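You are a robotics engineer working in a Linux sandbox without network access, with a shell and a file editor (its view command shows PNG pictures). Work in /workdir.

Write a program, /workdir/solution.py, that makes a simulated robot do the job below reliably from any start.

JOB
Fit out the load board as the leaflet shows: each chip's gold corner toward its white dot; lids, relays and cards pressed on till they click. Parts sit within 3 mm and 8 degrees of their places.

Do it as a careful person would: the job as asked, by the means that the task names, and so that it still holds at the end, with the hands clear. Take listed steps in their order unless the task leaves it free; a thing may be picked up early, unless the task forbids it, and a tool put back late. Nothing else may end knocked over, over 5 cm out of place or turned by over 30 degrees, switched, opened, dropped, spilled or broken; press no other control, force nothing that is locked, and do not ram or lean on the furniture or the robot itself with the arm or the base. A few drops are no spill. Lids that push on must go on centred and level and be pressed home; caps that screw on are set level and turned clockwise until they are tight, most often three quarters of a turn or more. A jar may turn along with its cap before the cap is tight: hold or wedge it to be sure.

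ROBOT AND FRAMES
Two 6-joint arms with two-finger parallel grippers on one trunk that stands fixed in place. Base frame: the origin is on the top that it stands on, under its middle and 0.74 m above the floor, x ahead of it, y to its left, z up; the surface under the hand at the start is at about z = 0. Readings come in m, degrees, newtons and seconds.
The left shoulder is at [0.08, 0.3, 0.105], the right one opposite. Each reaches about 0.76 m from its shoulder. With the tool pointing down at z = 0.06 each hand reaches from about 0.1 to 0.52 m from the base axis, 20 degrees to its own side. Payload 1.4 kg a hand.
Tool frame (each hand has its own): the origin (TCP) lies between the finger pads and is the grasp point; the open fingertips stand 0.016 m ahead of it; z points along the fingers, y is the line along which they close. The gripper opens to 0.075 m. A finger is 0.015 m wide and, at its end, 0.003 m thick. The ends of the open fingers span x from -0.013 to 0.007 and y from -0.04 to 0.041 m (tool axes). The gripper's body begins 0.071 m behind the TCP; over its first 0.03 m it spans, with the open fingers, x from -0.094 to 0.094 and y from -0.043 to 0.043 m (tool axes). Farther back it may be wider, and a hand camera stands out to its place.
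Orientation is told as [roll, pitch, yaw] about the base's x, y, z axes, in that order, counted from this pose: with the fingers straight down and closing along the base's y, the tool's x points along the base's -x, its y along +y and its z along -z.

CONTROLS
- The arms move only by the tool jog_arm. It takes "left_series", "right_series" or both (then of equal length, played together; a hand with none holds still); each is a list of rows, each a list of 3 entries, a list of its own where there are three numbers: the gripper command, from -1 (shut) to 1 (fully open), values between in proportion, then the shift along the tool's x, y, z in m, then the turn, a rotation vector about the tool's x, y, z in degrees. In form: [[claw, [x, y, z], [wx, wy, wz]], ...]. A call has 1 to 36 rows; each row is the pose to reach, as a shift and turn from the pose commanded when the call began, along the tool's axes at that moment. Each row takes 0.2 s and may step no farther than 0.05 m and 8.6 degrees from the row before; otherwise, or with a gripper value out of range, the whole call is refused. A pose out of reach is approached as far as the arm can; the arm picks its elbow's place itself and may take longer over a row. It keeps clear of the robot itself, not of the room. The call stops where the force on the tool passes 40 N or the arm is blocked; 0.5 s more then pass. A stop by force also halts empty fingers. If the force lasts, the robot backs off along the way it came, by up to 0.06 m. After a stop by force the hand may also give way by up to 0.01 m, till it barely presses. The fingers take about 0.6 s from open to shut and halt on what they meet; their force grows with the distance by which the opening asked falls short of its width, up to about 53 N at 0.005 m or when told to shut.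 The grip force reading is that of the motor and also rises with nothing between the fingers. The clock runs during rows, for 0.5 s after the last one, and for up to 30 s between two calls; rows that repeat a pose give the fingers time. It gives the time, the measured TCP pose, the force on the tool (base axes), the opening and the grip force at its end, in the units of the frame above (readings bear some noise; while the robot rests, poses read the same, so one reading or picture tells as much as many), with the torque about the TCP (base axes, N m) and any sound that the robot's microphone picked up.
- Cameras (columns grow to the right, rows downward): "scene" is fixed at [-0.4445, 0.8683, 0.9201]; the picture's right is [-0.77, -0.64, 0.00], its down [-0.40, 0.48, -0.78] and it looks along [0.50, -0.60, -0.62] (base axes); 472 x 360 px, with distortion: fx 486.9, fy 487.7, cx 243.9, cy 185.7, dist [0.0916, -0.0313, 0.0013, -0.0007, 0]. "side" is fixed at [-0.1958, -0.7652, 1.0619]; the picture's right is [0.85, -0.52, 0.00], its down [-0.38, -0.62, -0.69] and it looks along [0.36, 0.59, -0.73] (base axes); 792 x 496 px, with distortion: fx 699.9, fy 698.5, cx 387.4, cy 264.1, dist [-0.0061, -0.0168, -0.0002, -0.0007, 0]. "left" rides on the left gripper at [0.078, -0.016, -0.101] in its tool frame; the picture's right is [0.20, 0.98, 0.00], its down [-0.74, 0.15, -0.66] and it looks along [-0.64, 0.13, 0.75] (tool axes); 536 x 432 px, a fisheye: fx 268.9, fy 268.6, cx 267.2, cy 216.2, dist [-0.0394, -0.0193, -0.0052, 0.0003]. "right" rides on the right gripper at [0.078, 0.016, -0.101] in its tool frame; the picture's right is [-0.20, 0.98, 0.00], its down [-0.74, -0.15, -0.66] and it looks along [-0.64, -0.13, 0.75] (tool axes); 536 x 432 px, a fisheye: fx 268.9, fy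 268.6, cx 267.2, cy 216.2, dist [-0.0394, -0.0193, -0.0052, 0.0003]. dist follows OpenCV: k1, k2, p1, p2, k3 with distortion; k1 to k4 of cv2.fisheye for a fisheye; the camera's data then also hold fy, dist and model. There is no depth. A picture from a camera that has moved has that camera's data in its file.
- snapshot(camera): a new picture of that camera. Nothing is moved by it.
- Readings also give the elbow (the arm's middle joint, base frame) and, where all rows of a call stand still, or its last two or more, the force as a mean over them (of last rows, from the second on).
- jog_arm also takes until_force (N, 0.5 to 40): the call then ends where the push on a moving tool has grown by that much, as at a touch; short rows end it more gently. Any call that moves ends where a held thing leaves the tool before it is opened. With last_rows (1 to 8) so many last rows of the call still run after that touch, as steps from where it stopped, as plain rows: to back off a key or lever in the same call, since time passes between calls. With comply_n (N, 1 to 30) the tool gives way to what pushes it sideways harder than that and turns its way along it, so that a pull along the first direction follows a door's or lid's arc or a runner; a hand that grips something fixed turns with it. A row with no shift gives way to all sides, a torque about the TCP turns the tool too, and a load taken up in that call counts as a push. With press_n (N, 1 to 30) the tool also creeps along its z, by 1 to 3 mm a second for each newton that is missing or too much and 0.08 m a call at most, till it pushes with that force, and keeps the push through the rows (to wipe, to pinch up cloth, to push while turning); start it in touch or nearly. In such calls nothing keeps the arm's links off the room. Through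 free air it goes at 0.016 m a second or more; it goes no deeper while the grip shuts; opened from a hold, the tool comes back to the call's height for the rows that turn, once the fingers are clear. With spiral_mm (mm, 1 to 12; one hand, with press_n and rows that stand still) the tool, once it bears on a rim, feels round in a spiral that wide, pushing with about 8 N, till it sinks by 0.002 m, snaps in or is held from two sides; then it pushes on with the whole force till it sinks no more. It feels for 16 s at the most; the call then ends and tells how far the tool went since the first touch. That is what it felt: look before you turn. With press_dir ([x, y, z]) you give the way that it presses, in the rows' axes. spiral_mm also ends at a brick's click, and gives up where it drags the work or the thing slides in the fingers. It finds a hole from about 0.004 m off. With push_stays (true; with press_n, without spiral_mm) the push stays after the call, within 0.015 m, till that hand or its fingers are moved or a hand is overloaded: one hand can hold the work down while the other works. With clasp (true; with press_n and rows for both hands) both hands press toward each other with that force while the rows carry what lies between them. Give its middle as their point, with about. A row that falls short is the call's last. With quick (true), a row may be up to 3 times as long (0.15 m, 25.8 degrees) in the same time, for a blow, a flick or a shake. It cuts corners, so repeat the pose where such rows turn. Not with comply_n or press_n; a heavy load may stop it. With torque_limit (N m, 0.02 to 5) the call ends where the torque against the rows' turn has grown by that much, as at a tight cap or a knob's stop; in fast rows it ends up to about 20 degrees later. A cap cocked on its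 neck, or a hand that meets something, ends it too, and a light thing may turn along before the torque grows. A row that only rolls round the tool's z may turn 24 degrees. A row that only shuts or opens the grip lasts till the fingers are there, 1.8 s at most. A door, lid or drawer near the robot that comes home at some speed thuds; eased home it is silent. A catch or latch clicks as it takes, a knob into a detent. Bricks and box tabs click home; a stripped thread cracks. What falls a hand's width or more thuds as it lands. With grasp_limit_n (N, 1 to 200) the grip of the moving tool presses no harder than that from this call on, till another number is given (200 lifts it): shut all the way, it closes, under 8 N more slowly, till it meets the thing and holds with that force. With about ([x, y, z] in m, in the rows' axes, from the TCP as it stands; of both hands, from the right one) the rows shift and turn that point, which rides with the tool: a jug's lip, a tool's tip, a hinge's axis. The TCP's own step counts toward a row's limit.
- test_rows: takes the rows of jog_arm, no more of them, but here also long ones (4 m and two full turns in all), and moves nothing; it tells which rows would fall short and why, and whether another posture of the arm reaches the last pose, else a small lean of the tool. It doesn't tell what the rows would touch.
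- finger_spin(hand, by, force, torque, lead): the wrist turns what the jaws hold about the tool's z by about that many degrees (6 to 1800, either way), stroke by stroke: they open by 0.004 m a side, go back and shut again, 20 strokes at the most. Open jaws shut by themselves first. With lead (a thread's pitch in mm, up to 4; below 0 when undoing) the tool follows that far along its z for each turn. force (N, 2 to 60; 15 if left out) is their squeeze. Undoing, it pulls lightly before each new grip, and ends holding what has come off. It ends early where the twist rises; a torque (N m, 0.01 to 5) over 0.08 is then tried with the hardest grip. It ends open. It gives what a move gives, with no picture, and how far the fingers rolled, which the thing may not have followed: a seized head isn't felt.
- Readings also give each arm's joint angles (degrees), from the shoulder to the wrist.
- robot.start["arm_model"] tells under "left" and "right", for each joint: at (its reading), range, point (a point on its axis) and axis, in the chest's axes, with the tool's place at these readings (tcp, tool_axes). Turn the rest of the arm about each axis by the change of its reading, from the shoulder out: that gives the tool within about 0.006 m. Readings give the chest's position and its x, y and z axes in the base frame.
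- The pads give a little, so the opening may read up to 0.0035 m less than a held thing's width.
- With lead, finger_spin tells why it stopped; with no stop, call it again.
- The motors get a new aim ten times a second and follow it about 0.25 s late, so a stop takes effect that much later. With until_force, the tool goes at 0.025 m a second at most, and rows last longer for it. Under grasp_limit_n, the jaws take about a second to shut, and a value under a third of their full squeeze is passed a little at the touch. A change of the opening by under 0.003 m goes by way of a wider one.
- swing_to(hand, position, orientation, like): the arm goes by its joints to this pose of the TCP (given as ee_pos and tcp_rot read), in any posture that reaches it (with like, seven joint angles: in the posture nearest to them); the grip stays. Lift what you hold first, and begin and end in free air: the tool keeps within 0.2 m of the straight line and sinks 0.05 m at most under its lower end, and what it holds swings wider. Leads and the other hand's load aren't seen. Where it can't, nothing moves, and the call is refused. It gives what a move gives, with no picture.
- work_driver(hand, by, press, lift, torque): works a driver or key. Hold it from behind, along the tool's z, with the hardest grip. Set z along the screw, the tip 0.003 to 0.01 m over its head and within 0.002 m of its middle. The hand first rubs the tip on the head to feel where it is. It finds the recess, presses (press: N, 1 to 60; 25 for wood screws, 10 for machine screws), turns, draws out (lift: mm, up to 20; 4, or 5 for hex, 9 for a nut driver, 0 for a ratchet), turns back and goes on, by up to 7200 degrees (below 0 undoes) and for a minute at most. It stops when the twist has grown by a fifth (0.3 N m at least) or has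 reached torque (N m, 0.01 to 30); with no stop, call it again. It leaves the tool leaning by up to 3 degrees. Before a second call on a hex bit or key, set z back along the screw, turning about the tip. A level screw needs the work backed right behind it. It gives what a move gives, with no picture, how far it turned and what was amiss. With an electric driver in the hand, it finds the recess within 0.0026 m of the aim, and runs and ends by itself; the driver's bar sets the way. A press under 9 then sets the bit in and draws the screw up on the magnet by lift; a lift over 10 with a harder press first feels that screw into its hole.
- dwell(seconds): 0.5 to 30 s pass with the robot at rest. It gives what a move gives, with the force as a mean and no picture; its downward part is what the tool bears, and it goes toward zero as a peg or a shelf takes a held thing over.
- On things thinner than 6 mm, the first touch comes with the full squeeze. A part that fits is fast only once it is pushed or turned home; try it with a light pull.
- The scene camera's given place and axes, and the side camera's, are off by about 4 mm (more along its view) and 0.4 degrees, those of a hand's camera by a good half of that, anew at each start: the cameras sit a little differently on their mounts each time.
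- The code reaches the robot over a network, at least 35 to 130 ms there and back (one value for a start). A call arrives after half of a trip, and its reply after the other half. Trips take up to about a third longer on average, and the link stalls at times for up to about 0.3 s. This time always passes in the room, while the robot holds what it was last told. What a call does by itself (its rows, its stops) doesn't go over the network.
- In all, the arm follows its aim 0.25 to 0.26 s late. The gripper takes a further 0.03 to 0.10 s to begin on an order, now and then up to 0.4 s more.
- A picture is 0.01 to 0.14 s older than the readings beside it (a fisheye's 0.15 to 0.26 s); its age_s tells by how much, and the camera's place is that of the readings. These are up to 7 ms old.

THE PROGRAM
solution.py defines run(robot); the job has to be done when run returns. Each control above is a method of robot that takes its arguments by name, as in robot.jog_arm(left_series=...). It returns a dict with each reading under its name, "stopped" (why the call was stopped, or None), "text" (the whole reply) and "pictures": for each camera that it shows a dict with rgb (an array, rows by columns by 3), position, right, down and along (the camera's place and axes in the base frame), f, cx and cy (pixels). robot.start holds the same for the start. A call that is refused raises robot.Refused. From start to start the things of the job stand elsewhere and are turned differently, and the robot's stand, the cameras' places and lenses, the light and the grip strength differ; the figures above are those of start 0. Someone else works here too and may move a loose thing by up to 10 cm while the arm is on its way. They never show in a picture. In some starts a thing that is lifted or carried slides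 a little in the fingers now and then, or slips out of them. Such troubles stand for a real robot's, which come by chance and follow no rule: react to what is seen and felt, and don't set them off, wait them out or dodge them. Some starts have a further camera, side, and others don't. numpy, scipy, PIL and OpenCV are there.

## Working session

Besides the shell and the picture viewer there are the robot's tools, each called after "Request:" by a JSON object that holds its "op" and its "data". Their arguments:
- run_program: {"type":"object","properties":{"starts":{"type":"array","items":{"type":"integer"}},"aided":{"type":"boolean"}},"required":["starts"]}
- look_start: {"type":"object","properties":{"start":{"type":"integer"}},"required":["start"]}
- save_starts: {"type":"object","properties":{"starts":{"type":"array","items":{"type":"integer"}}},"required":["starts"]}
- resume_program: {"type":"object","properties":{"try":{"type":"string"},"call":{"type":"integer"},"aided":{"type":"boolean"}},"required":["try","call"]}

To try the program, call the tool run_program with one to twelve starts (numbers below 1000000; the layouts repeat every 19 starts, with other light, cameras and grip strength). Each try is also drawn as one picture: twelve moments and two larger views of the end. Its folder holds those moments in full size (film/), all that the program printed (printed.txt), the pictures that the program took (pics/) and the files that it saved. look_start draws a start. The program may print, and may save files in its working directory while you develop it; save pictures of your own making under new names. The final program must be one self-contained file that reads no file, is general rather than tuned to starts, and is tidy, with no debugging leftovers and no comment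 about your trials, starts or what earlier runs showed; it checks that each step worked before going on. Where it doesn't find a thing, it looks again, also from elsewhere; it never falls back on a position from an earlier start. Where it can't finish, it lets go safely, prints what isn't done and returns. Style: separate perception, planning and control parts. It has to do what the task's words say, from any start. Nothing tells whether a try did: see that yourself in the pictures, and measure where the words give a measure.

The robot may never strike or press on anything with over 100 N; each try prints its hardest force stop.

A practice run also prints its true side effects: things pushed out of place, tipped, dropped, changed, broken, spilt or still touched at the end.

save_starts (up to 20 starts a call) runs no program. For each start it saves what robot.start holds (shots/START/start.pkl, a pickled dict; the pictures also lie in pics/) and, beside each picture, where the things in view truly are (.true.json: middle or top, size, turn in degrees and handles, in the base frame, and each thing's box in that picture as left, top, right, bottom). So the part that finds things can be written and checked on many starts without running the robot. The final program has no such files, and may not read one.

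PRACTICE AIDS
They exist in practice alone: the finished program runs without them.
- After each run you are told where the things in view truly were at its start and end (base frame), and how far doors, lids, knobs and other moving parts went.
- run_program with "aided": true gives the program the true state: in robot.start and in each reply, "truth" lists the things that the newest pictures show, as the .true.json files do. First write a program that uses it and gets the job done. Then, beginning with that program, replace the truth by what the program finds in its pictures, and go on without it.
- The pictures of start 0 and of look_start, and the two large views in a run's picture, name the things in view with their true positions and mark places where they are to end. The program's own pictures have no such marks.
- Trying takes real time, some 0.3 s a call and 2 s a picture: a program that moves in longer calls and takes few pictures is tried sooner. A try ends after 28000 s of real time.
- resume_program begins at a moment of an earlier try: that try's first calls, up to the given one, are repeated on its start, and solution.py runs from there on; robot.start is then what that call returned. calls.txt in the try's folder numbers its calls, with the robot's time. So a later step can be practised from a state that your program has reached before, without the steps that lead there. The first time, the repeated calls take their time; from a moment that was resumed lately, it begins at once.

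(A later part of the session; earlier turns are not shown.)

View /workdir/v/side0.png

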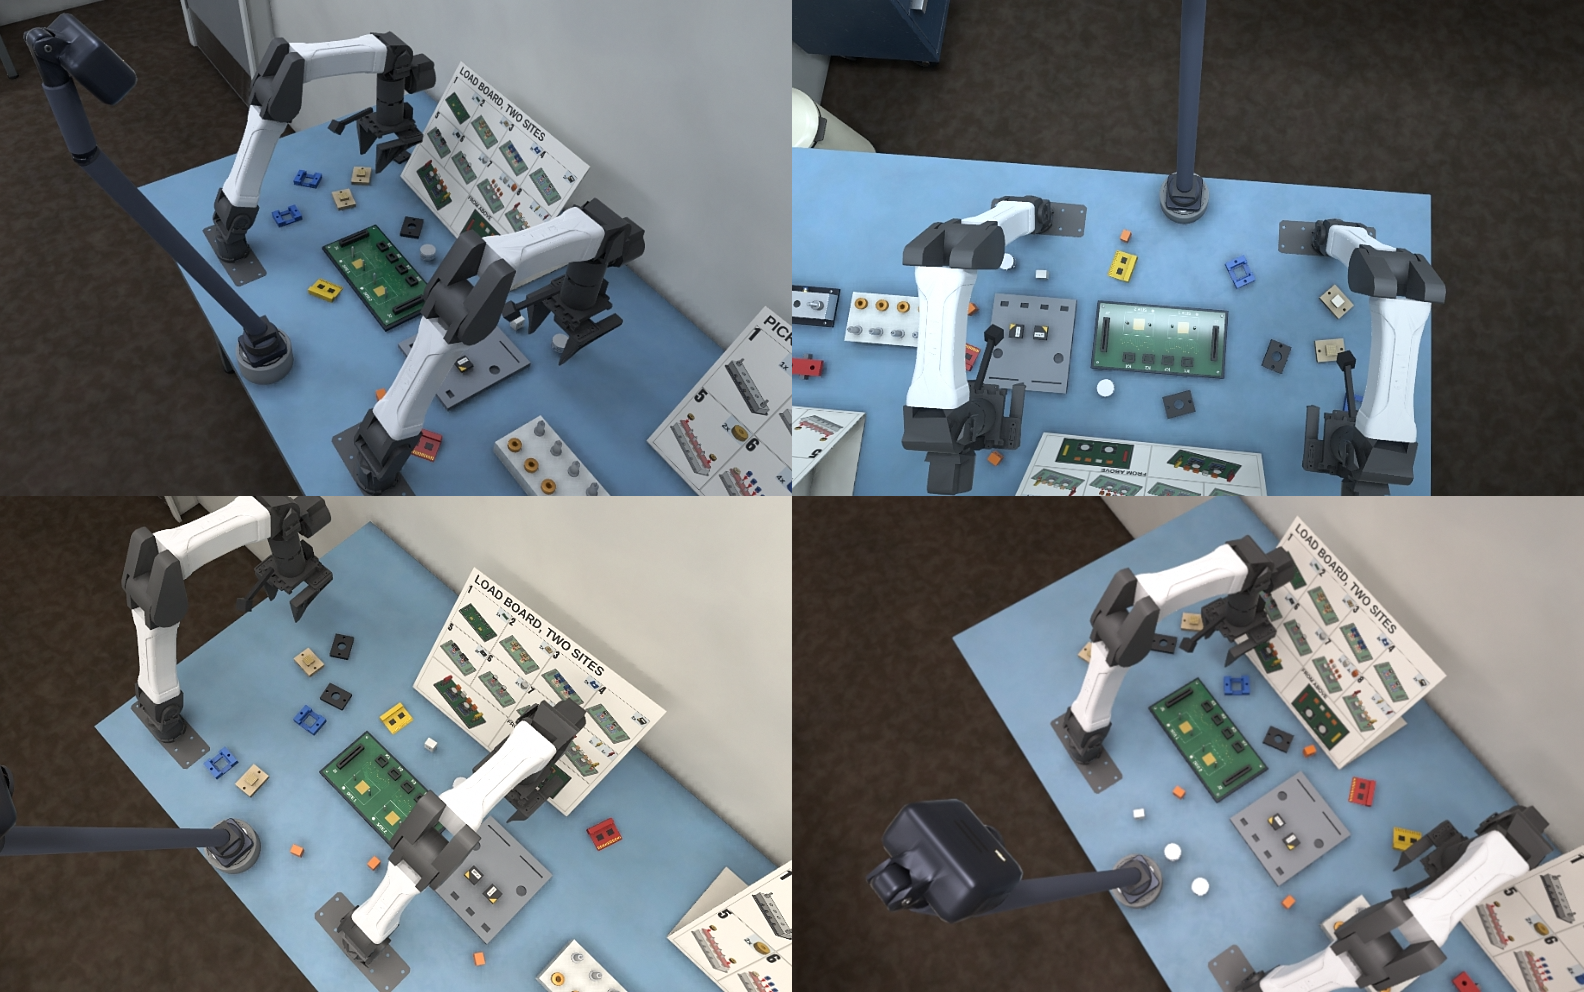

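View /workdir/v/side1.png

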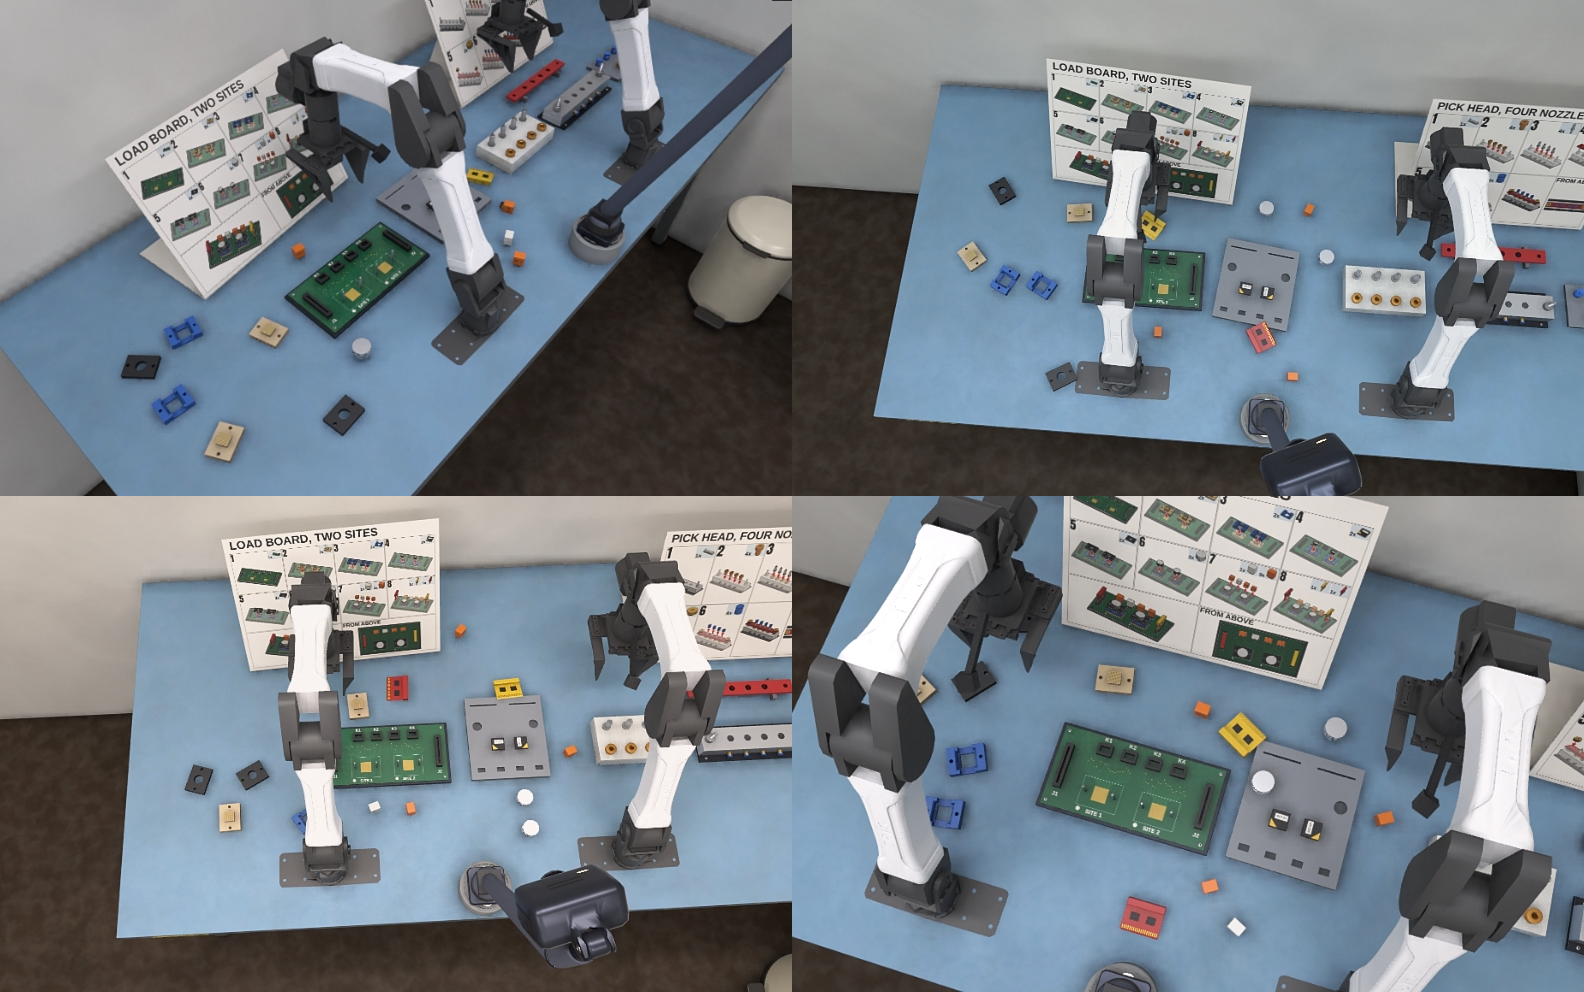

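View /workdir/v/side2.png

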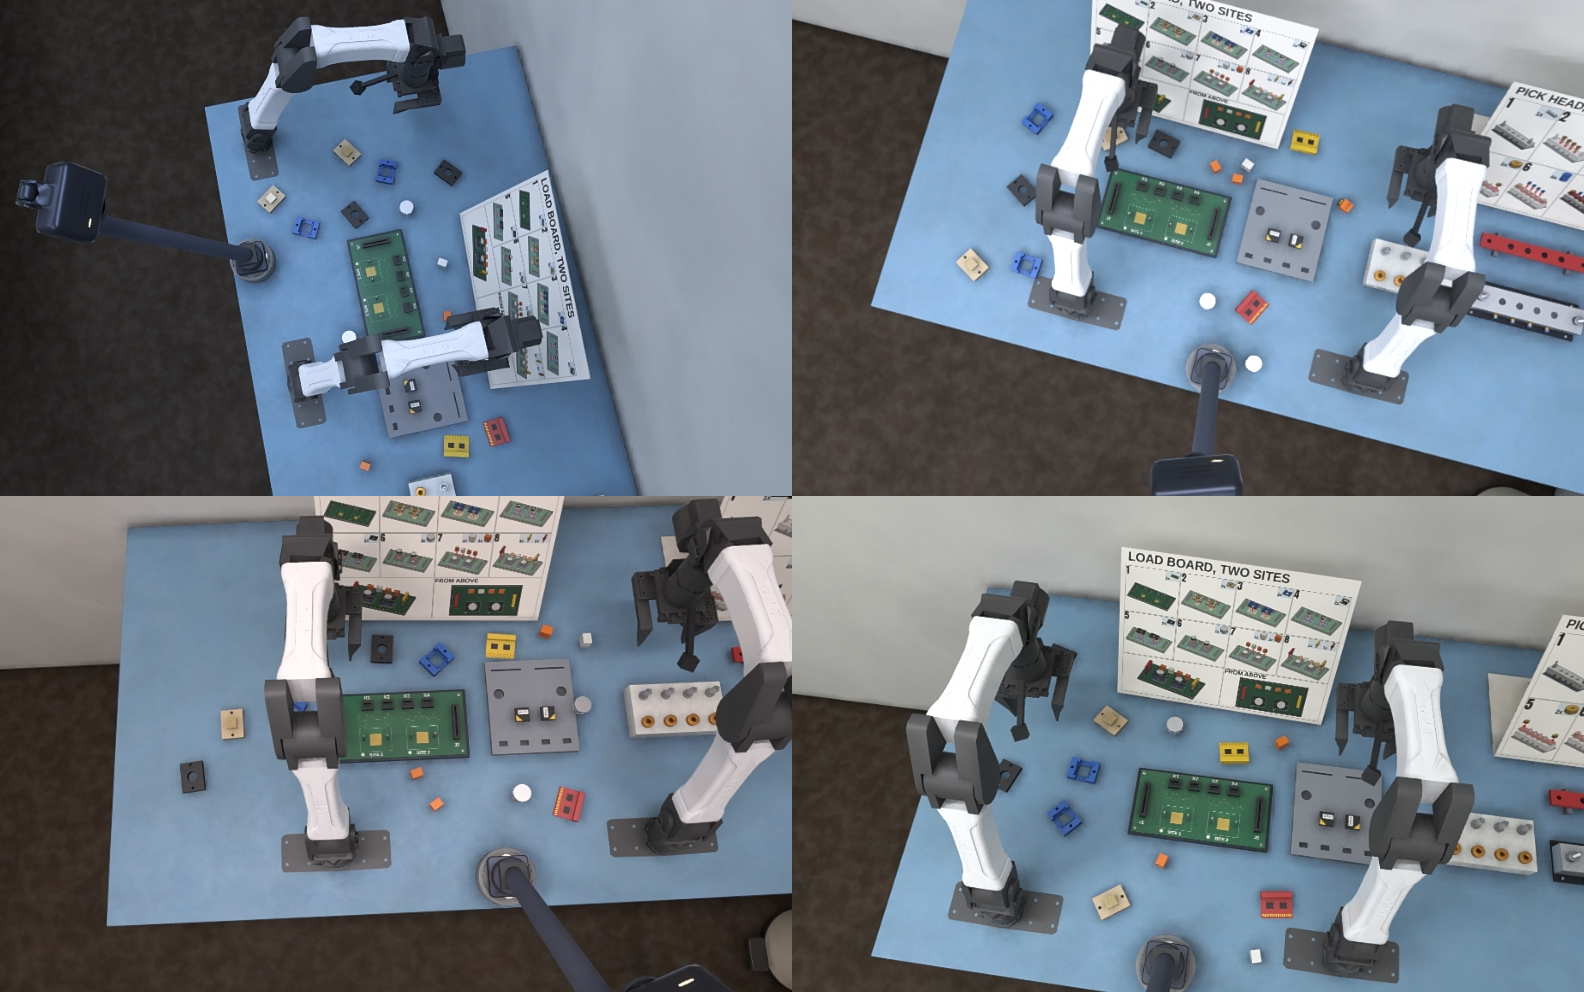

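View /workdir/v/side3.png

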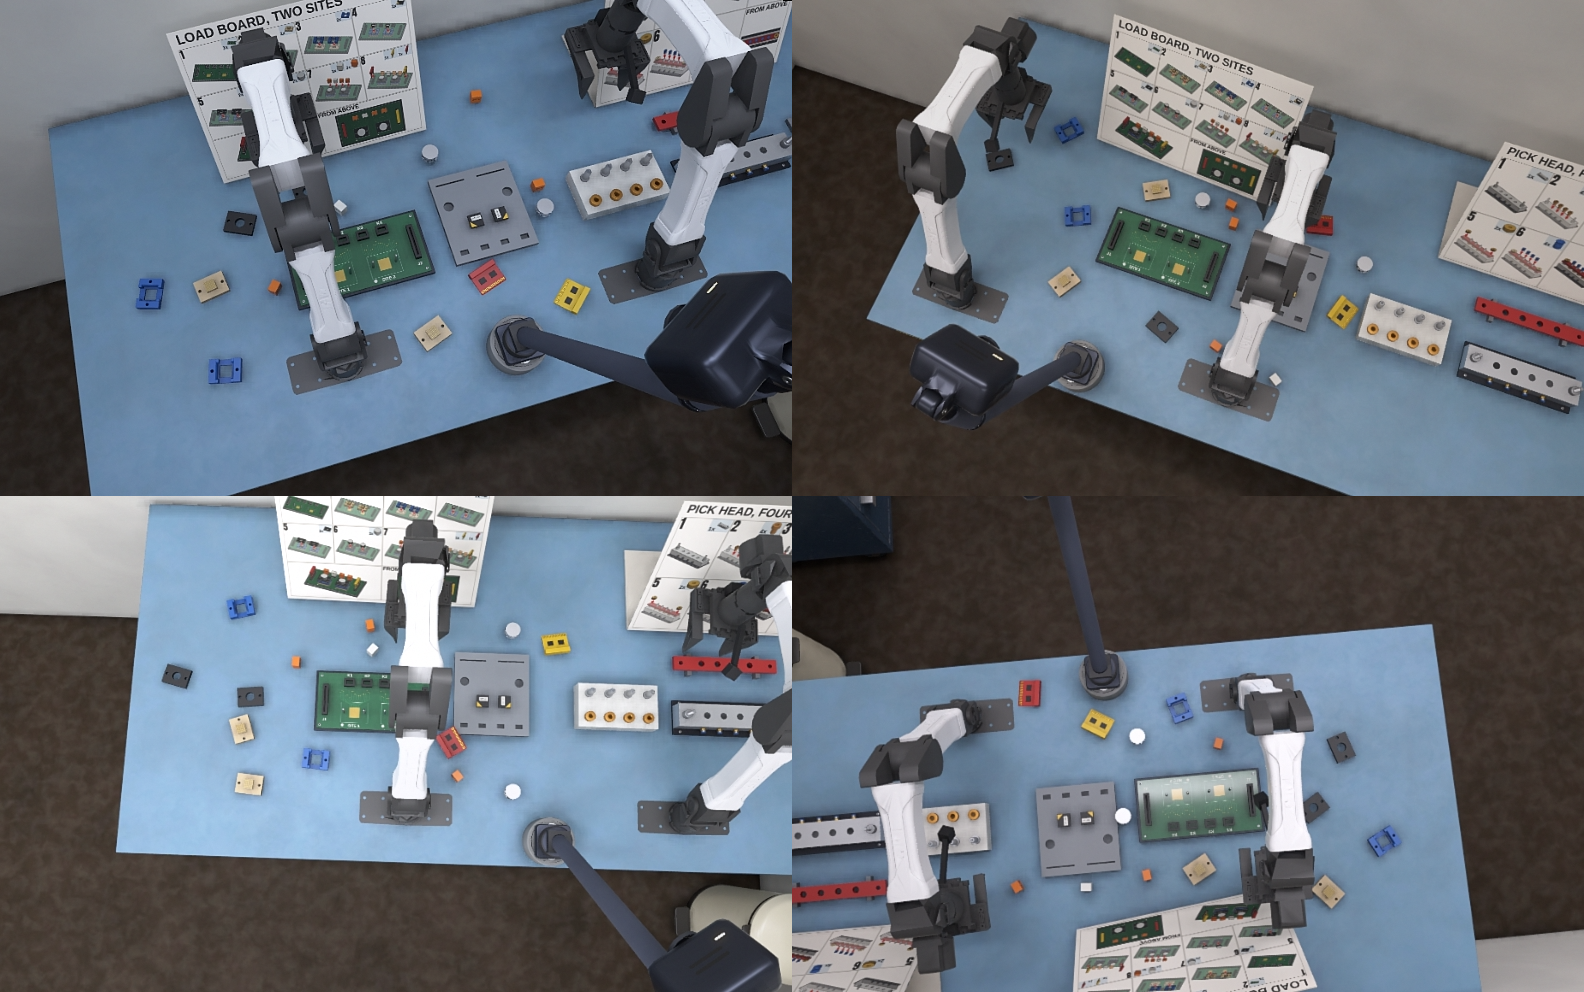

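View /workdir/v/side4.png

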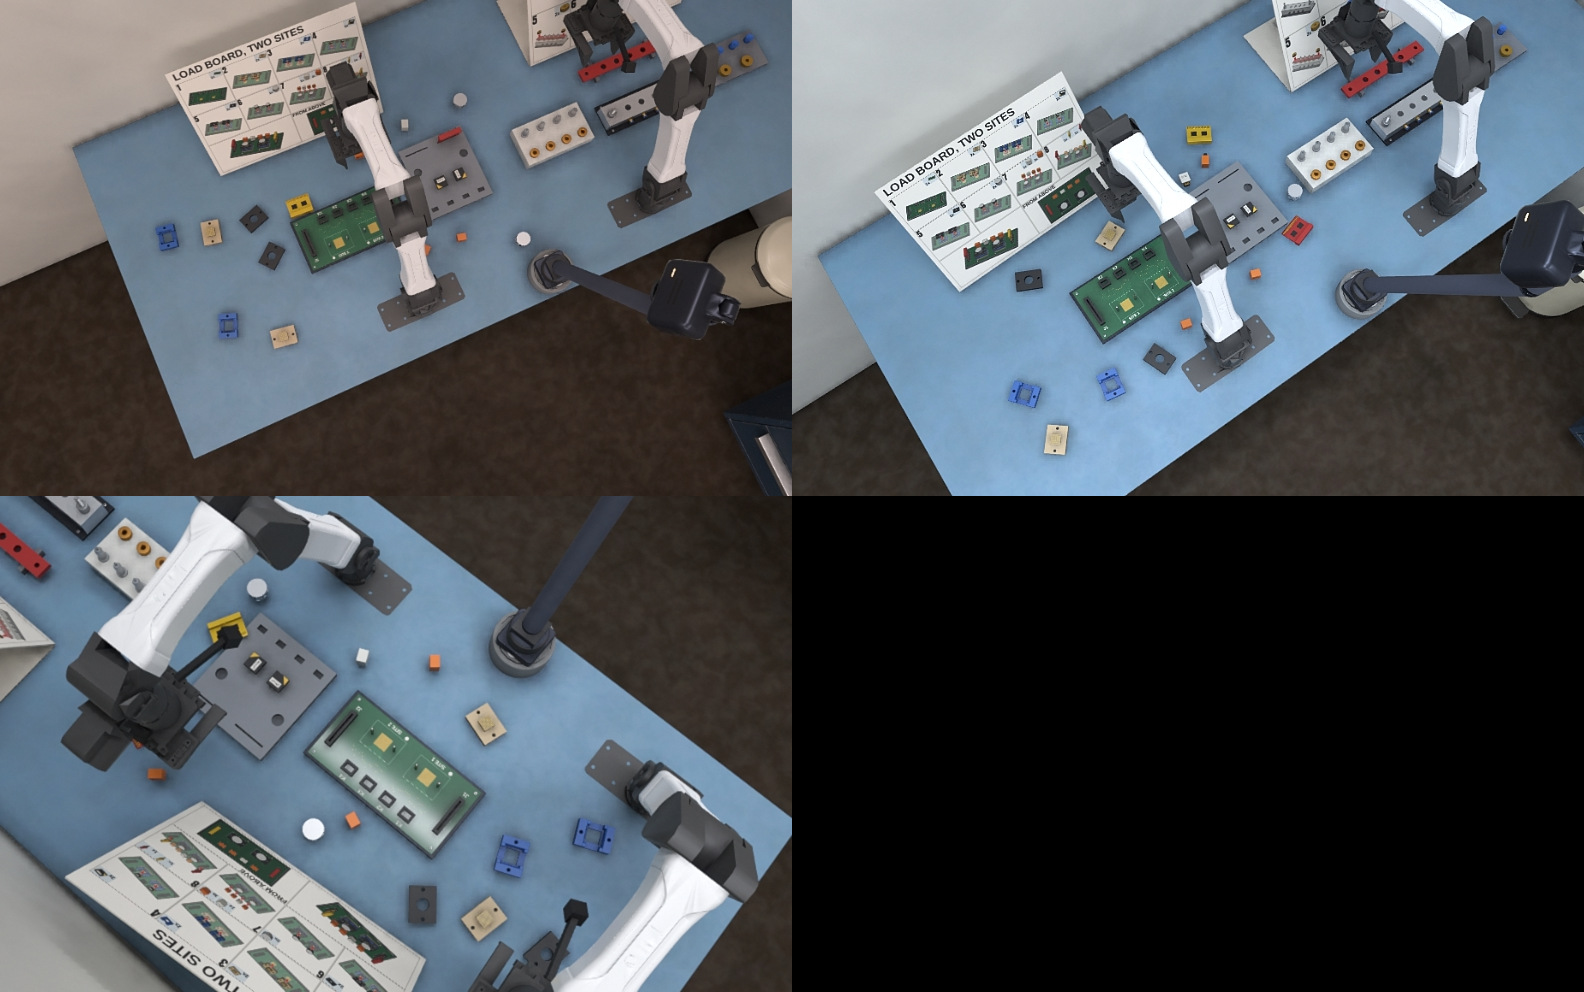

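```bash
cd /workdir; python3 -c "
import json,glob
for s in range(19):
    t=json.load(open(f'shots/{s}/pics/000_side.true.json'))['things']
    print('==',s,len(t), set(k for x in t for k in x))
    print('; '.join(f\"{x['name'].split()[0][:3]+x['name'].split()[-1][:4]} {x['centre'][0]*1000:.0f},{x['centre'][1]*1000:.0f},{x['centre'][2]*1000:.0f} y{x['yaw']:.0f}\"+(f\" t{x['tilt']}\" if x['tilt'] else '') for x in t))
"
```

```text
== 0 16 {'tilt', 'foot_top_z', 'centre', 'box', 'size', 'name', 'yaw'}
conbloc 338,319,9 y77; chinest 203,335,7 y176; setchip 297,-158,25 y-90; heasink 400,66,14 y-156; conbloc 415,371,9 y-126; chinest 301,426,7 y-47; setchip 297,-206,25 y0; heasink 480,-260,14 y57; soclid 533,397,5 y100; soclid 421,160,5 y45; orarela 397,3,15 y2; whirela 444,-178,15 y2; orarela 137,-187,15 y-104; orarela 566,-146,15 y-38; redcard 153,-292,4 y37 t82; yelcard 176,98,4 y-149 t82
== 1 16 {'tilt', 'foot_top_z', 'centre', 'box', 'size', 'name', 'yaw'}
conbloc 285,311,9 y99; chinest 142,125,7 y-151; setchip 297,-258,25 y-90; heasink 392,-121,14 y-3; conbloc 187,321,9 y45; chinest 390,371,7 y82; setchip 297,-306,25 y0; heasink 161,-345,14 y141; soclid 412,22,5 y-71; soclid 305,207,5 y162; orarela 538,-315,15 y60; whirela 181,-270,15 y-87; orarela 89,-112,15 y-18; orarela 262,-403,15 y134; redcard 352,-412,4 y-17 t82; yelcard 149,-114,4 y75 t82
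== 2 16 {'tilt', 'foot_top_z', 'centre', 'box', 'size', 'name', 'yaw'}
conbloc 376,215,9 y88; chinest 286,107,7 y-81; setchip 297,-358,25 y-90; heasink 408,-216,14 y46; conbloc 112,86,9 y-172; chinest 90,160,7 y-1; setchip 297,-406,25 y0; heasink 144,-279,14 y103; soclid 363,111,5 y107; soclid 455,195,5 y34; orarela 195,-469,15 y56; whirela 427,-112,15 y-79; orarela 85,-91,15 y113; orarela 175,-211,15 y3; redcard 547,-480,4 y72 t82; yelcard 422,-16,4 y85 t82
== 3 16 {'tilt', 'foot_top_z', 'centre', 'box', 'size', 'name', 'yaw'}
conbloc 192,487,9 y-69; chinest 416,241,7 y147; setchip 297,-58,25 y-90; heasink 97,-78,14 y127; conbloc 431,430,9 y-41; chinest 379,523,7 y-56; setchip 297,-106,25 y0; heasink 90,8,14 y147; soclid 416,87,5 y-59; soclid 341,423,5 y-45; orarela 169,103,15 y-71; whirela 77,111,15 y155; orarela 448,25,15 y-13; orarela 220,-196,15 y-171; redcard 489,-104,4 y-50 t82; yelcard 499,-235,4 y-137 t82
== 4 16 {'tilt', 'foot_top_z', 'centre', 'box', 'size', 'name', 'yaw'}
conbloc 318,576,9 y15; chinest 431,678,7 y-105; setchip 297,142,25 y-90; heasink 167,495,14 y-83; conbloc 212,755,9 y-62; chinest 325,771,7 y-95; setchip 297,94,25 y0; heasink 533,119,14 y-48; soclid 426,768,5 y41; soclid 108,597,5 y-86; orarela 414,417,15 y79; whirela 131,112,15 y115; orarela 188,34,11 y73 t90; orarela 84,144,15 y24; redcard 431,-17,4 y-115 t82; yelcard 292,-12,4 y114 t82
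== 5 16 {'tilt', 'foot_top_z', 'centre', 'box', 'size', 'name', 'yaw'}
conbloc 431,436,9 y-83; chinest 254,499,7 y-118; setchip 276,52,25 y-98; heasink 362,-123,14 y-86; conbloc 309,664,9 y-138; chinest 260,582,7 y-25; setchip 269,4,25 y-8; heasink 468,14,14 y-120; soclid 58,431,5 y121; soclid 473,621,5 y37; orarela 166,234,15 y-179; whirela 140,289,15 y111; orarela 92,-56,15 y-89; orarela 472,-83,15 y157; redcard 173,12,11 y-8 t95; yelcard 413,273,4 y-32 t82
== 6 16 {'tilt', 'foot_top_z', 'centre', 'box', 'size', 'name', 'yaw'}
conbloc 406,230,9 y-176; chinest 163,339,7 y125; setchip 297,-58,25 y-90; heasink 114,-104,14 y-53; conbloc 172,499,9 y-177; chinest 430,317,7 y16; setchip 297,-106,25 y0; heasink 179,-100,14 y-47; soclid 261,455,5 y120; soclid 257,565,5 y163; orarela 274,-207,15 y109; whirela 175,206,15 y108; orarela 168,133,15 y-172; orarela 570,-4,15 y139; redcard 445,143,4 y-93 t82; yelcard 427,-95,11 y-176 t102
== 7 16 {'tilt', 'foot_top_z', 'centre', 'box', 'size', 'name', 'yaw'}
conbloc 444,154,9 y101; chinest 259,327,7 y-64; setchip 301,-143,25 y-91; heasink 459,-188,14 y-79; conbloc 334,444,9 y-28; chinest 173,332,7 y100; setchip 301,-191,25 y-1; heasink 348,-105,18 y13; soclid 380,363,5 y141; soclid 496,336,5 y-73; orarela 181,-73,15 y-60; whirela 138,-123,15 y-116; orarela 431,11,15 y-96; orarela 347,-289,15 y119; redcard 113,6,4 y0 t82; yelcard 414,-57,11 y-90 t94
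== 8 16 {'tilt', 'foot_top_z', 'centre', 'box', 'size', 'name', 'yaw'}
conbloc 67,144,9 y-144; chinest 352,153,7 y66; setchip 297,-358,25 y-90; heasink 379,51,14 y111; conbloc 268,221,9 y-56; chinest 135,57,7 y154; setchip 297,-406,25 y0; heasink 184,-223,14 y149; soclid 255,64,5 y118; soclid 498,120,5 y131; orarela 162,-508,15 y148; whirela 432,-97,15 y-31; orarela 415,-222,15 y73; redcard 466,-501,4 y6 t82; yelcard 371,-512,4 y-105 t82; parhold 317,-380,11 y-90
== 9 16 {'tilt', 'foot_top_z', 'centre', 'box', 'size', 'name', 'yaw'}
conbloc 421,323,9 y132; chinest 109,422,7 y-93; setchip 297,-58,25 y-90; heasink 130,40,14 y93; conbloc 81,531,9 y59; chinest 419,488,7 y156; setchip 297,-106,25 y0; heasink 31,-82,14 y100; soclid 260,476,5 y56; soclid 434,213,5 y-103; orarela 395,43,15 y92; whirela 430,29,15 y67; orarela 409,94,15 y-136; orarela 401,-189,8 y156 t90; redcard 142,-53,4 y63 t82; yelcard 515,-77,4 y-179 t82
== 10 16 {'tilt', 'foot_top_z', 'centre', 'box', 'size', 'name', 'yaw'}
conbloc 447,340,9 y11; chinest 421,94,7 y-49; setchip 297,-58,25 y-90; heasink 148,-44,14 y-138; conbloc 308,490,9 y-177; chinest 328,379,7 y-31; setchip 297,-106,25 y0; heasink 310,-172,14 y-69 t3; soclid 448,199,5 y-5; soclid 210,564,5 y7; orarela 194,146,15 y106; whirela 442,-197,15 y0; orarela 135,113,15 y-57; orarela 464,-121,15 y-113; redcard 126,-133,4 y-110 t82; yelcard 443,-33,4 y-7 t82
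== 11 16 {'tilt', 'foot_top_z', 'centre', 'box', 'size', 'name', 'yaw'}
conbloc 94,113,9 y125; chinest 237,229,7 y49; setchip 297,-258,25 y-90; heasink 450,48,14 y-96; conbloc 450,179,9 y-120; chinest 337,212,7 y85; setchip 297,-306,25 y0; heasink 185,-365,14 y157; soclid 306,362,5 y161; soclid 586,313,5 y-107; orarela 178,34,15 y-18; whirela 36,-149,15 y-167; orarela 443,-165,15 y-54; orarela 554,-291,15 y62; redcard 131,-180,4 y8 t82; yelcard 416,-74,4 y-172 t82
== 12 16 {'tilt', 'foot_top_z', 'centre', 'box', 'size', 'name', 'yaw'}
conbloc 64,133,9 y110; chinest 100,506,7 y-102; setchip 247,-8,25 y-90; heasink 410,32,14 y128; conbloc 261,501,9 y100; chinest 279,613,7 y163; setchip 247,-56,25 y0; heasink 237,-144,14 y78; soclid 404,284,5 y-87; soclid 374,425,5 y-115; orarela 223,387,15 y139; whirela 346,232,15 y32; orarela 287,-150,15 y-90; orarela 513,-99,15 y80; redcard 139,3,4 y18 t82; yelcard 61,-135,4 y-138 t82
== 13 16 {'tilt', 'foot_top_z', 'centre', 'box', 'size', 'name', 'yaw'}
conbloc 422,-11,9 y119; chinest 495,229,7 y139; setchip 297,-308,25 y-90; heasink 427,-116,14 y-152; conbloc 159,101,9 y148; chinest 308,131,7 y114; setchip 297,-356,25 y0; heasink 403,-487,14 y-164; soclid 375,348,5 y-55; soclid 136,-128,5 y-111; orarela 399,-197,15 y1; whirela 107,-382,15 y56; orarela 438,-178,15 y80; orarela 132,-247,15 y72; redcard 467,-374,4 y-167 t82; yelcard 293,-474,4 y71 t82
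== 14 16 {'tilt', 'foot_top_z', 'centre', 'box', 'size', 'name', 'yaw'}
conbloc 100,638,9 y-95; chinest 497,683,7 y-75; setchip 297,142,25 y-90; heasink 460,77,14 y-174; conbloc 220,663,9 y-161; chinest 159,498,7 y-95; setchip 297,94,25 y0; heasink 102,75,14 y-21; soclid 293,649,5 y96; soclid 334,814,5 y76; orarela 460,392,15 y13; whirela 404,384,15 y-39; orarela 371,550,15 y-2; orarela 132,193,15 y39; redcard 206,207,11 y-59 t103; yelcard 439,-23,4 y-171 t82
== 15 16 {'tilt', 'foot_top_z', 'centre', 'box', 'size', 'name', 'yaw'}
conbloc 422,163,9 y-61; chinest 400,551,7 y117; setchip 297,-58,25 y-90; heasink 136,59,14 y-21; conbloc 492,422,9 y-138; chinest 81,153,7 y16; setchip 297,-106,25 y0; heasink 299,16,14 y69 t3; soclid 317,412,5 y122; soclid 196,485,5 y-162; orarela 167,226,15 y-21; whirela 437,-71,15 y85; orarela 423,-211,15 y25; orarela 423,55,15 y-173; redcard 19,-163,4 y83 t82; yelcard 99,-23,4 y-32 t82
== 16 16 {'tilt', 'foot_top_z', 'centre', 'box', 'size', 'name', 'yaw'}
conbloc 115,622,9 y81; chinest 191,730,7 y-20; setchip 297,142,25 y-90; heasink 95,24,14 y78; conbloc 410,683,9 y168; chinest 442,783,7 y171; setchip 297,94,25 y0; heasink 463,14,14 y-7; soclid 400,579,5 y109; soclid 301,575,5 y-50; orarela 441,290,15 y-98; whirela 462,161,15 y157; orarela 158,153,15 y-105; orarela 164,241,15 y131; redcard 390,78,28 y0 t2; yelcard 386,469,4 y177 t82
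== 17 16 {'tilt', 'foot_top_z', 'centre', 'box', 'size', 'name', 'yaw'}
conbloc 417,363,9 y115; chinest 226,694,7 y41; setchip 289,128,25 y-89; heasink 267,-30,14 y11; conbloc 112,688,9 y141; chinest 143,538,7 y170; setchip 290,80,25 y1; heasink 390,201,14 y37 t3; soclid 431,562,5 y64; soclid 130,426,5 y21; orarela 447,86,11 y51 t90; whirela 433,151,8 y76 t90; orarela 163,157,15 y-111; orarela 157,340,15 y-106; redcard 195,15,4 y-163 t82; yelcard 511,58,4 y148 t82
== 18 16 {'tilt', 'foot_top_z', 'centre', 'box', 'size', 'name', 'yaw'}
conbloc 375,221,9 y-13; chinest 275,196,7 y-158; setchip 297,-258,25 y-90; heasink 438,-62,14 y131; conbloc 136,37,9 y72; chinest 169,275,7 y113; setchip 297,-306,25 y0; heasink 200,-388,14 y-98; soclid 356,326,5 y169; soclid 418,137,5 y-141; orarela 113,-88,15 y-141; whirela 179,-182,15 y25; orarela 389,-25,15 y67; orarela 528,-304,15 y-50; redcard 490,-381,4 y162 t82; yelcard 282,-382,12 y62 t106
```

```bash
cd /workdir; cat > solution.py <<'EOF'
import numpy as np, os, sys, time, pickle
from scipy.spatial.transform import Rotation as Rot
R0=np.diag([-1.,1,-1])
def rot(rpy): return Rot.from_euler('xyz',rpy,degrees=True).as_matrix()@R0
def run(robot):
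    print(os.getcwd(), sys.path, sys.version, os.listdir('.'))
    print([a for a in dir(robot) if not a.startswith('_')])
    print(os.path.exists('/workdir/shots'))
    print(robot.start.get('truth'))
    t=time.time()
    r=robot.jog_arm(left_series=[[1,[0,0,-0.02],[0,0,0]]])
    print(time.time()-t, r['text'], r.keys(), list(r.get('pictures',{}).keys()))
    t=time.time()
    r=robot.snapshot(camera='left')
    print(time.time()-t, r['text'], r.keys(), list(r.get('pictures',{}).keys()))
    t=time.time()
    r=robot.test_rows(left_series=[[1,[0,0,-0.2],[0,0,0]]])
    print(time.time()-t, r['text'], r.keys())
    t=time.time()
    r=robot.swing_to(hand='left',position=[0.42,0.12,0.13],orientation=[0,-25,-10])
    print(time.time()-t, r['text'], r.keys())
    r=robot.snapshot(camera='left')
    r=robot.swing_to(hand='left',position=[0.47,0.07,0.09],orientation=[0,-25,-15])
    print(r['text'])
    r=robot.snapshot(camera='left')
    r=robot.swing_to(hand='left',position=[0.30,0.07,0.09],orientation=[0,0,-15])
    print(r['text'])
    r=robot.snapshot(camera='left')
    r=robot.swing_to(hand='left',position=[0.33,0.05,0.07],orientation=[0,20,-15])
    print(r['text'])
    r=robot.snapshot(camera='left')
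    r=robot.dwell(seconds=0.5)
    print(r['text'])
EOF
```

```text
(no output)
```

Request:
{"op": "run_program", "data": {"starts": [0], "aided": true}}

```text
start 0: the program crashed; ended at 4 s after 10 calls; force stops 0; side effects: none; picture: runs/003_start0/film.png
truly, at the start (base frame, m): contact block middle [0.338, 0.319, 0.009], turned 77.0 degrees; chip nest middle [0.203, 0.335, 0.007], turned 176.0 degrees; set-up chip middle [0.297, -0.158, 0.025], turned -90.0 degrees; heat sink middle [0.4, 0.066, 0.014], turned -156.0 degrees; contact block middle [0.415, 0.371, 0.009], turned -126.0 degrees; chip nest middle [0.301, 0.426, 0.007], turned -47.0 degrees; set-up chip middle [0.297, -0.206, 0.025], turned 0.0 degrees; heat sink middle [0.48, -0.26, 0.014], turned 57.0 degrees; socket lid middle [0.533, 0.397, 0.005], turned 100.0 degrees; socket lid middle [0.421, 0.16, 0.005], turned 45.0 degrees; orange relay middle [0.397, 0.003, 0.015], turned 2.0 degrees; white relay middle [0.444, -0.178, 0.015], turned 2.0 degrees; orange relay middle [0.137, -0.187, 0.015], turned -104.0 degrees; orange relay middle [0.566, -0.146, 0.015], turned -38.0 degrees; red plug-in card middle [0.153, -0.292, 0.004], turned 37.0 degrees; yellow plug-in card middle [0.176, 0.098, 0.004], turned -149.0 degrees
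truly, at the end (base frame, m): contact block middle [0.338, 0.319, 0.009], turned 77.0 degrees; chip nest middle [0.203, 0.335, 0.007], turned 176.0 degrees; set-up chip middle [0.297, -0.158, 0.025], turned -90.0 degrees; heat sink middle [0.4, 0.066, 0.014], turned -156.0 degrees; contact block middle [0.415, 0.371, 0.009], turned -126.0 degrees; chip nest middle [0.301, 0.426, 0.007], turned -47.0 degrees; set-up chip middle [0.297, -0.206, 0.025], turned 0.0 degrees; heat sink middle [0.48, -0.26, 0.014], turned 57.0 degrees; socket lid middle [0.533, 0.397, 0.005], turned 100.0 degrees; socket lid middle [0.421, 0.16, 0.005], turned 45.0 degrees; orange relay middle [0.397, 0.003, 0.015], turned 2.0 degrees; white relay middle [0.444, -0.178, 0.015], turned 2.0 degrees; orange relay middle [0.137, -0.187, 0.015], turned -104.0 degrees; orange relay middle [0.566, -0.146, 0.015], turned -38.0 degrees; red plug-in card middle [0.153, -0.292, 0.004], turned 37.0 degrees; yellow plug-in card middle [0.176, 0.098, 0.004], turned -149.0 degrees
: [0.4, 26.2, 0.0, 73.6, 81.9, 89.7, 0.5]
right_elbow: [0.1968, -0.3004, 0.3443]
chest position: [-0.0, -0.0001, 0.1052]
chest axes: [[1.0, 0.0, 0.0], [0.0, 1.0, 0.0], [0.0, 0.0, 1.0]] dict_keys(['stopped', 'text', 'time', 'left_ee_pos', 'left_tcp_rot', 'left_wrist_force', 'left_moment', 'left_width', 'left_grip_force', 'left_joint angles', 'left_elbow', 'right_ee_pos', 'right_tcp_rot', 'right_wrist_force', 'right_moment', 'right_width', 'right_grip_force', 'right_joint angles', 'right_elbow', 'chest position', 'chest axes', 'truth', 'pictures'])
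time: 3.0
left_ee_pos: [0.4688, 0.0727, 0.092]
left_tcp_rot: [0.0, -25.2, -14.3]
left_wrist_force: [-5.9, 4.2, -2.5]
left_moment: [0.01, 0.02, 0.04]
left_width: 0.0748
left_grip_force: 0.0
left_joint angles: [30.1, 30.8, 0.0, 73.7, 51.1, 96.6, 14.4]
left_elbow: [0.1929, 0.221, 0.3319]
right_ee_pos: [0.397, -0.2961, 0.1204]
right_tcp_rot: [0.3, 1.7, 0.0]
right_wrist_force: [0.4, -0.4, 0.6]
right_moment: [-0.01, 0.0, 0.01]
right_width: 0.075
right_grip_force: 0.0
right_joint angles: [0.5, 26.2, 0.0, 73.6, 81.9, 89.7, 0.5]
right_elbow: [0.1984, -0.2995, 0.343]
chest position: [-0.0, -0.0001, 0.1052]
chest axes: [[1.0, 0.0, 0.0], [0.0, 1.0, 0.0], [0.0, 0.0, 1.0]]
time: 4.0
left_ee_pos: [0.3005, 0.0694, 0.0881]
left_tcp_rot: [0.2, 0.5, -15.2]
left_wrist_force: [3.9, -4.0, 0.9]
left_moment: [0.03, -0.05, -0.08]
left_width: 0.0748
left_grip_force: 0.0
left_joint angles: [40.5, 23.0, 0.0, 85.3, 72.2, 90.0, 25.3]
left_elbow: [0.1557, 0.2213, 0.3472]
right_ee_pos: [0.397, -0.296, 0.1205]
right_tcp_rot: [0.3, 1.7, 0.0]
right_wrist_force: [0.6, 0.9, 0.5]
right_moment: [-0.02, 0.01, 0.0]
right_width: 0.075
right_grip_force: 0.0
right_joint angles: [0.5, 26.2, 0.0, 73.6, 81.9, 89.7, 0.5]
right_elbow: [0.1984, -0.2995, 0.343]
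chest position: [-0.0, -0.0001, 0.1052]
chest axes: [[1.0, 0.0, 0.0], [0.0, 1.0, 0.0], [0.0, 0.0, 1.0]]
Traceback (most recent call last):
  File "solution.py", line 29, in run
    r=robot.swing_to(hand='left',position=[0.33,0.05,0.07],orientation=[0,20,-15])
Refused: it found no way there; nothing moved
```

```bash
cd /workdir; ls -R runs/003_start0; cat runs/003_start0/calls.txt; cut -c1-600 runs/003_start0/printed.txt | head -90
```

```text
runs/003_start0:
calls.txt
film
film.png
pics
printed.txt
solution.py

runs/003_start0/film:
00_0s.png
01_0s.png
02_0s.png
03_0s.png
04_0s.png
05_0s.png
06_4s.png
07_4s.png
08_4s.png
09_4s.png
10_4s.png
11_4s.png

runs/003_start0/pics:
000_left.json
000_left.png
000_right.json
000_right.png
000_scene.json
000_scene.png
000_side.json
000_side.png
002_left.json
002_left.png
005_left.json
005_left.png
007_left.json
007_left.png
009_left.json
009_left.png
1 0.8 s jog_arm
2 0.9 s snapshot
3 1.0 s test_rows
4 2.0 s swing_to
5 2.1 s snapshot
6 3.0 s swing_to
7 3.1 s snapshot
8 4.0 s swing_to
9 4.1 s snapshot
['Refused', 'start']
True
[{'name': 'contact block', 'centre': [0.338, 0.319, 0.009], 'size': [0.056, 0.042, 0.017], 'yaw': 77.0, 'tilt': 0, 'foot_top_z': [0.0, 0.017]}, {'name': 'chip nest', 'centre': [0.203, 0.335, 0.007], 'size': [0.056, 0.042, 0.013], 'yaw': 176.0, 'tilt': 0, 'foot_top_z': [0.0, 0.013]}, {'name': 'set-up chip', 'centre': [0.297, -0.158, 0.025], 'size': [0.027, 0.027, 0.005], 'yaw': -90.0, 'tilt': 0, 'foot_top_z': [0.022, 0.027]}, {'name': 'heat sink', 'centre': [0.4, 0.066, 0.014], 'size': [0.032, 0.032, 0.028], 'yaw': -156.0, 'tilt': 0, 'foot_top_z': [0.0, 0.028]}, {'name': 'contact block', 'centr
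0.8282859325408936 time: 0.8
left_ee_pos: [0.3996, 0.296, 0.1384]
left_tcp_rot: [-0.3, 0.2, 0.2]
left_wrist_force: [-4.3, -0.5, -2.2]
left_moment: [0.04, -0.08, 0.0]
left_width: 0.0748
left_grip_force: 0.1
left_joint angles: [0.4, 25.8, 0.0, 69.8, 84.6, 89.7, 0.6]
left_elbow: [0.1949, 0.3007, 0.344]
right_ee_pos: [0.397, -0.296, 0.1204]
right_tcp_rot: [0.3, 1.7, 0.0]
right_wrist_force: [0.1, 0.4, 0.3]
right_moment: [0.0, 0.0, 0.01]
right_width: 0.075
right_grip_force: 0.0
right_joint angles: [0.5, 26.2, 0.0, 73.6, 81.9, 89.7, 0.5]
right_elbow: [0.1968, -0.302, 0.3398]
left joints allow a turn about the tool's z of: [120.0, -120.0]
chest position: [-0.0, -0.0001, 0.1052]
chest axes: [[1.0, 0.0, 0.0], [0.0, 1.0, 0.0], [0.0, 0.0, 1.0]] dict_keys(['stopped', 'text', 'time', 'left_ee_pos', 'left_tcp_rot', 'left_wrist_force', 'left_moment', 'left_width', 'left_grip_force', 'left_joint angles', 'left_elbow', 'right_ee_pos', 'right_tcp_rot', 'right_wrist_force', 'right_moment', 'right_width', 'right_grip_force', 'right_joint angles', 'right_elbow', "left joints allow a turn about the tool's z of", 'chest position', 'chest axes', 'truth', 'pictures']) []
1.8674240112304688 taken dict_keys(['stopped', 'text', 'taken', 'truth', 'pictures']) ['left']
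0.3103668689727783 left hand would fall short: row 1 (row 1: joint 4 at its end (1 is at the shoulder); short by 0.188 m and 0.0 degrees; no clear posture reaches the last pose from here) dict_keys(['stopped', 'text', 'left hand would fall short', 'truth', 'pictures'])
1.11997389793396 time: 2.0
left_ee_pos: [0.4208, 0.1181, 0.1281]
left_tcp_rot: [-0.2, -24.7, -10.3]
left_wrist_force: [-0.5, -0.5, 0.0]
left_moment: [-0.06, -0.01, -0.13]
left_width: 0.0748
left_grip_force: 0.1
left_joint angles: [28.0, 16.2, 0.0, 86.0, 54.0, 97.1, 16.1]
left_elbow: [0.144, 0.2591, 0.3589]
right_ee_pos: [0.397, -0.2963, 0.1205]
right_tcp_rot: [0.3, 1.7, 0.0]
right_wrist_force: [1.3, 0.5, 1.2]
right_moment: [0.0, 0.0, 0.0]
right_width: 0.075
right_grip_force: 0.1
right_joint angles: [0.4, 26.2, 0.0, 73.6, 81.9, 89.7, 0.5]
right_elbow: [0.1968, -0.3004, 0.3443]
chest position: [-0.0, -0.0001, 0.1052]
chest axes: [[1.0, 0.0, 0.0], [0.0, 1.0, 0.0], [0.0, 0.0, 1.0]] dict_keys(['stopped', 'text', 'time', 'left_ee_pos', 'left_tcp_rot', 'left_wrist_force', 'left_moment', 'left_width', 'left_grip_force', 'left_joint angles', 'left_elbow', 'right_ee_pos', 'right_tcp_rot', 'right_wrist_force', 'right_moment', 'right_width', 'right_grip_force', 'right_joint angles', 'right_elbow', 'chest position', 'chest axes', 'truth', 'pictures'])
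time: 3.0
left_ee_pos: [0.4688, 0.0727, 0.092]
left_tcp_rot: [0.0, -25.2, -14.3]
left_wrist_force: [-5.9, 4.2, -2.5]
left_moment: [0.01, 0.02, 0.04]
left_width: 0.0748
left_grip_force: 0.0
left_joint angles: [30.1, 30.8, 0.0, 73.7, 51.1, 96.6, 14.4]
left_elbow: [0.1929, 0.221, 0.3319]
right_ee_pos: [0.397, -0.2961, 0.1204]
right_tcp_rot: [0.3, 1.7, 0.0]
right_wrist_force: [0.4, -0.4, 0.6]
right_moment: [-0.01, 0.0, 0.01]
right_width: 0.075
right_grip_force: 0.0
right_joint angles: [0.5, 26.2, 0.0, 73.6, 81.9, 89.7, 0.5]
right_elbow: [0.1984, -0.2995, 0.343]
chest position: [-0.0, -0.0001, 0.1052]
chest axes: [[1.0, 0.0, 0.0], [0.0, 1.0, 0.0], [0.0, 0.0, 1.0]]
time: 4.0
left_ee_pos: [0.3005, 0.0694, 0.0881]
left_tcp_rot: [0.2, 0.5, -15.2]
left_wrist_force: [3.9, -4.0, 0.9]
left_moment: [0.03, -0.05, -0.08]
left_width: 0.0748
left_grip_force: 0.0
left_joint angles: [40.5, 23.0, 0.0, 85.3, 72.2, 90.0, 25.3]
left_elbow: [0.1557, 0.2213, 0.3472]
right_ee_pos: [0.397, -0.296, 0.1205]
right_tcp_rot: [0.3, 1.7, 0.0]
right_wrist_force: [0.6, 0.9, 0.5]
right_moment: [-0.02, 0.01, 0.0]
right_width: 0.075
right_grip_force: 0.0
right_joint angles: [0.5, 26.2, 0.0, 73.6, 81.9, 89.7, 0.5]
right_elbow: [0.1984, -0.2995, 0.343]
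chest position: [-0.0, -0.0001, 0.1052]
chest axes: [[1.0, 0.0, 0.0], [0.0, 1.0, 0.0], [0.0, 0.0, 1.0]]
Traceback (most recent call last):
  File "solution.py", line 29, in run
    r=robot.swing_to(hand='left',position=[0.33,0.05,0.07],orientation=[0,20,-15])
```

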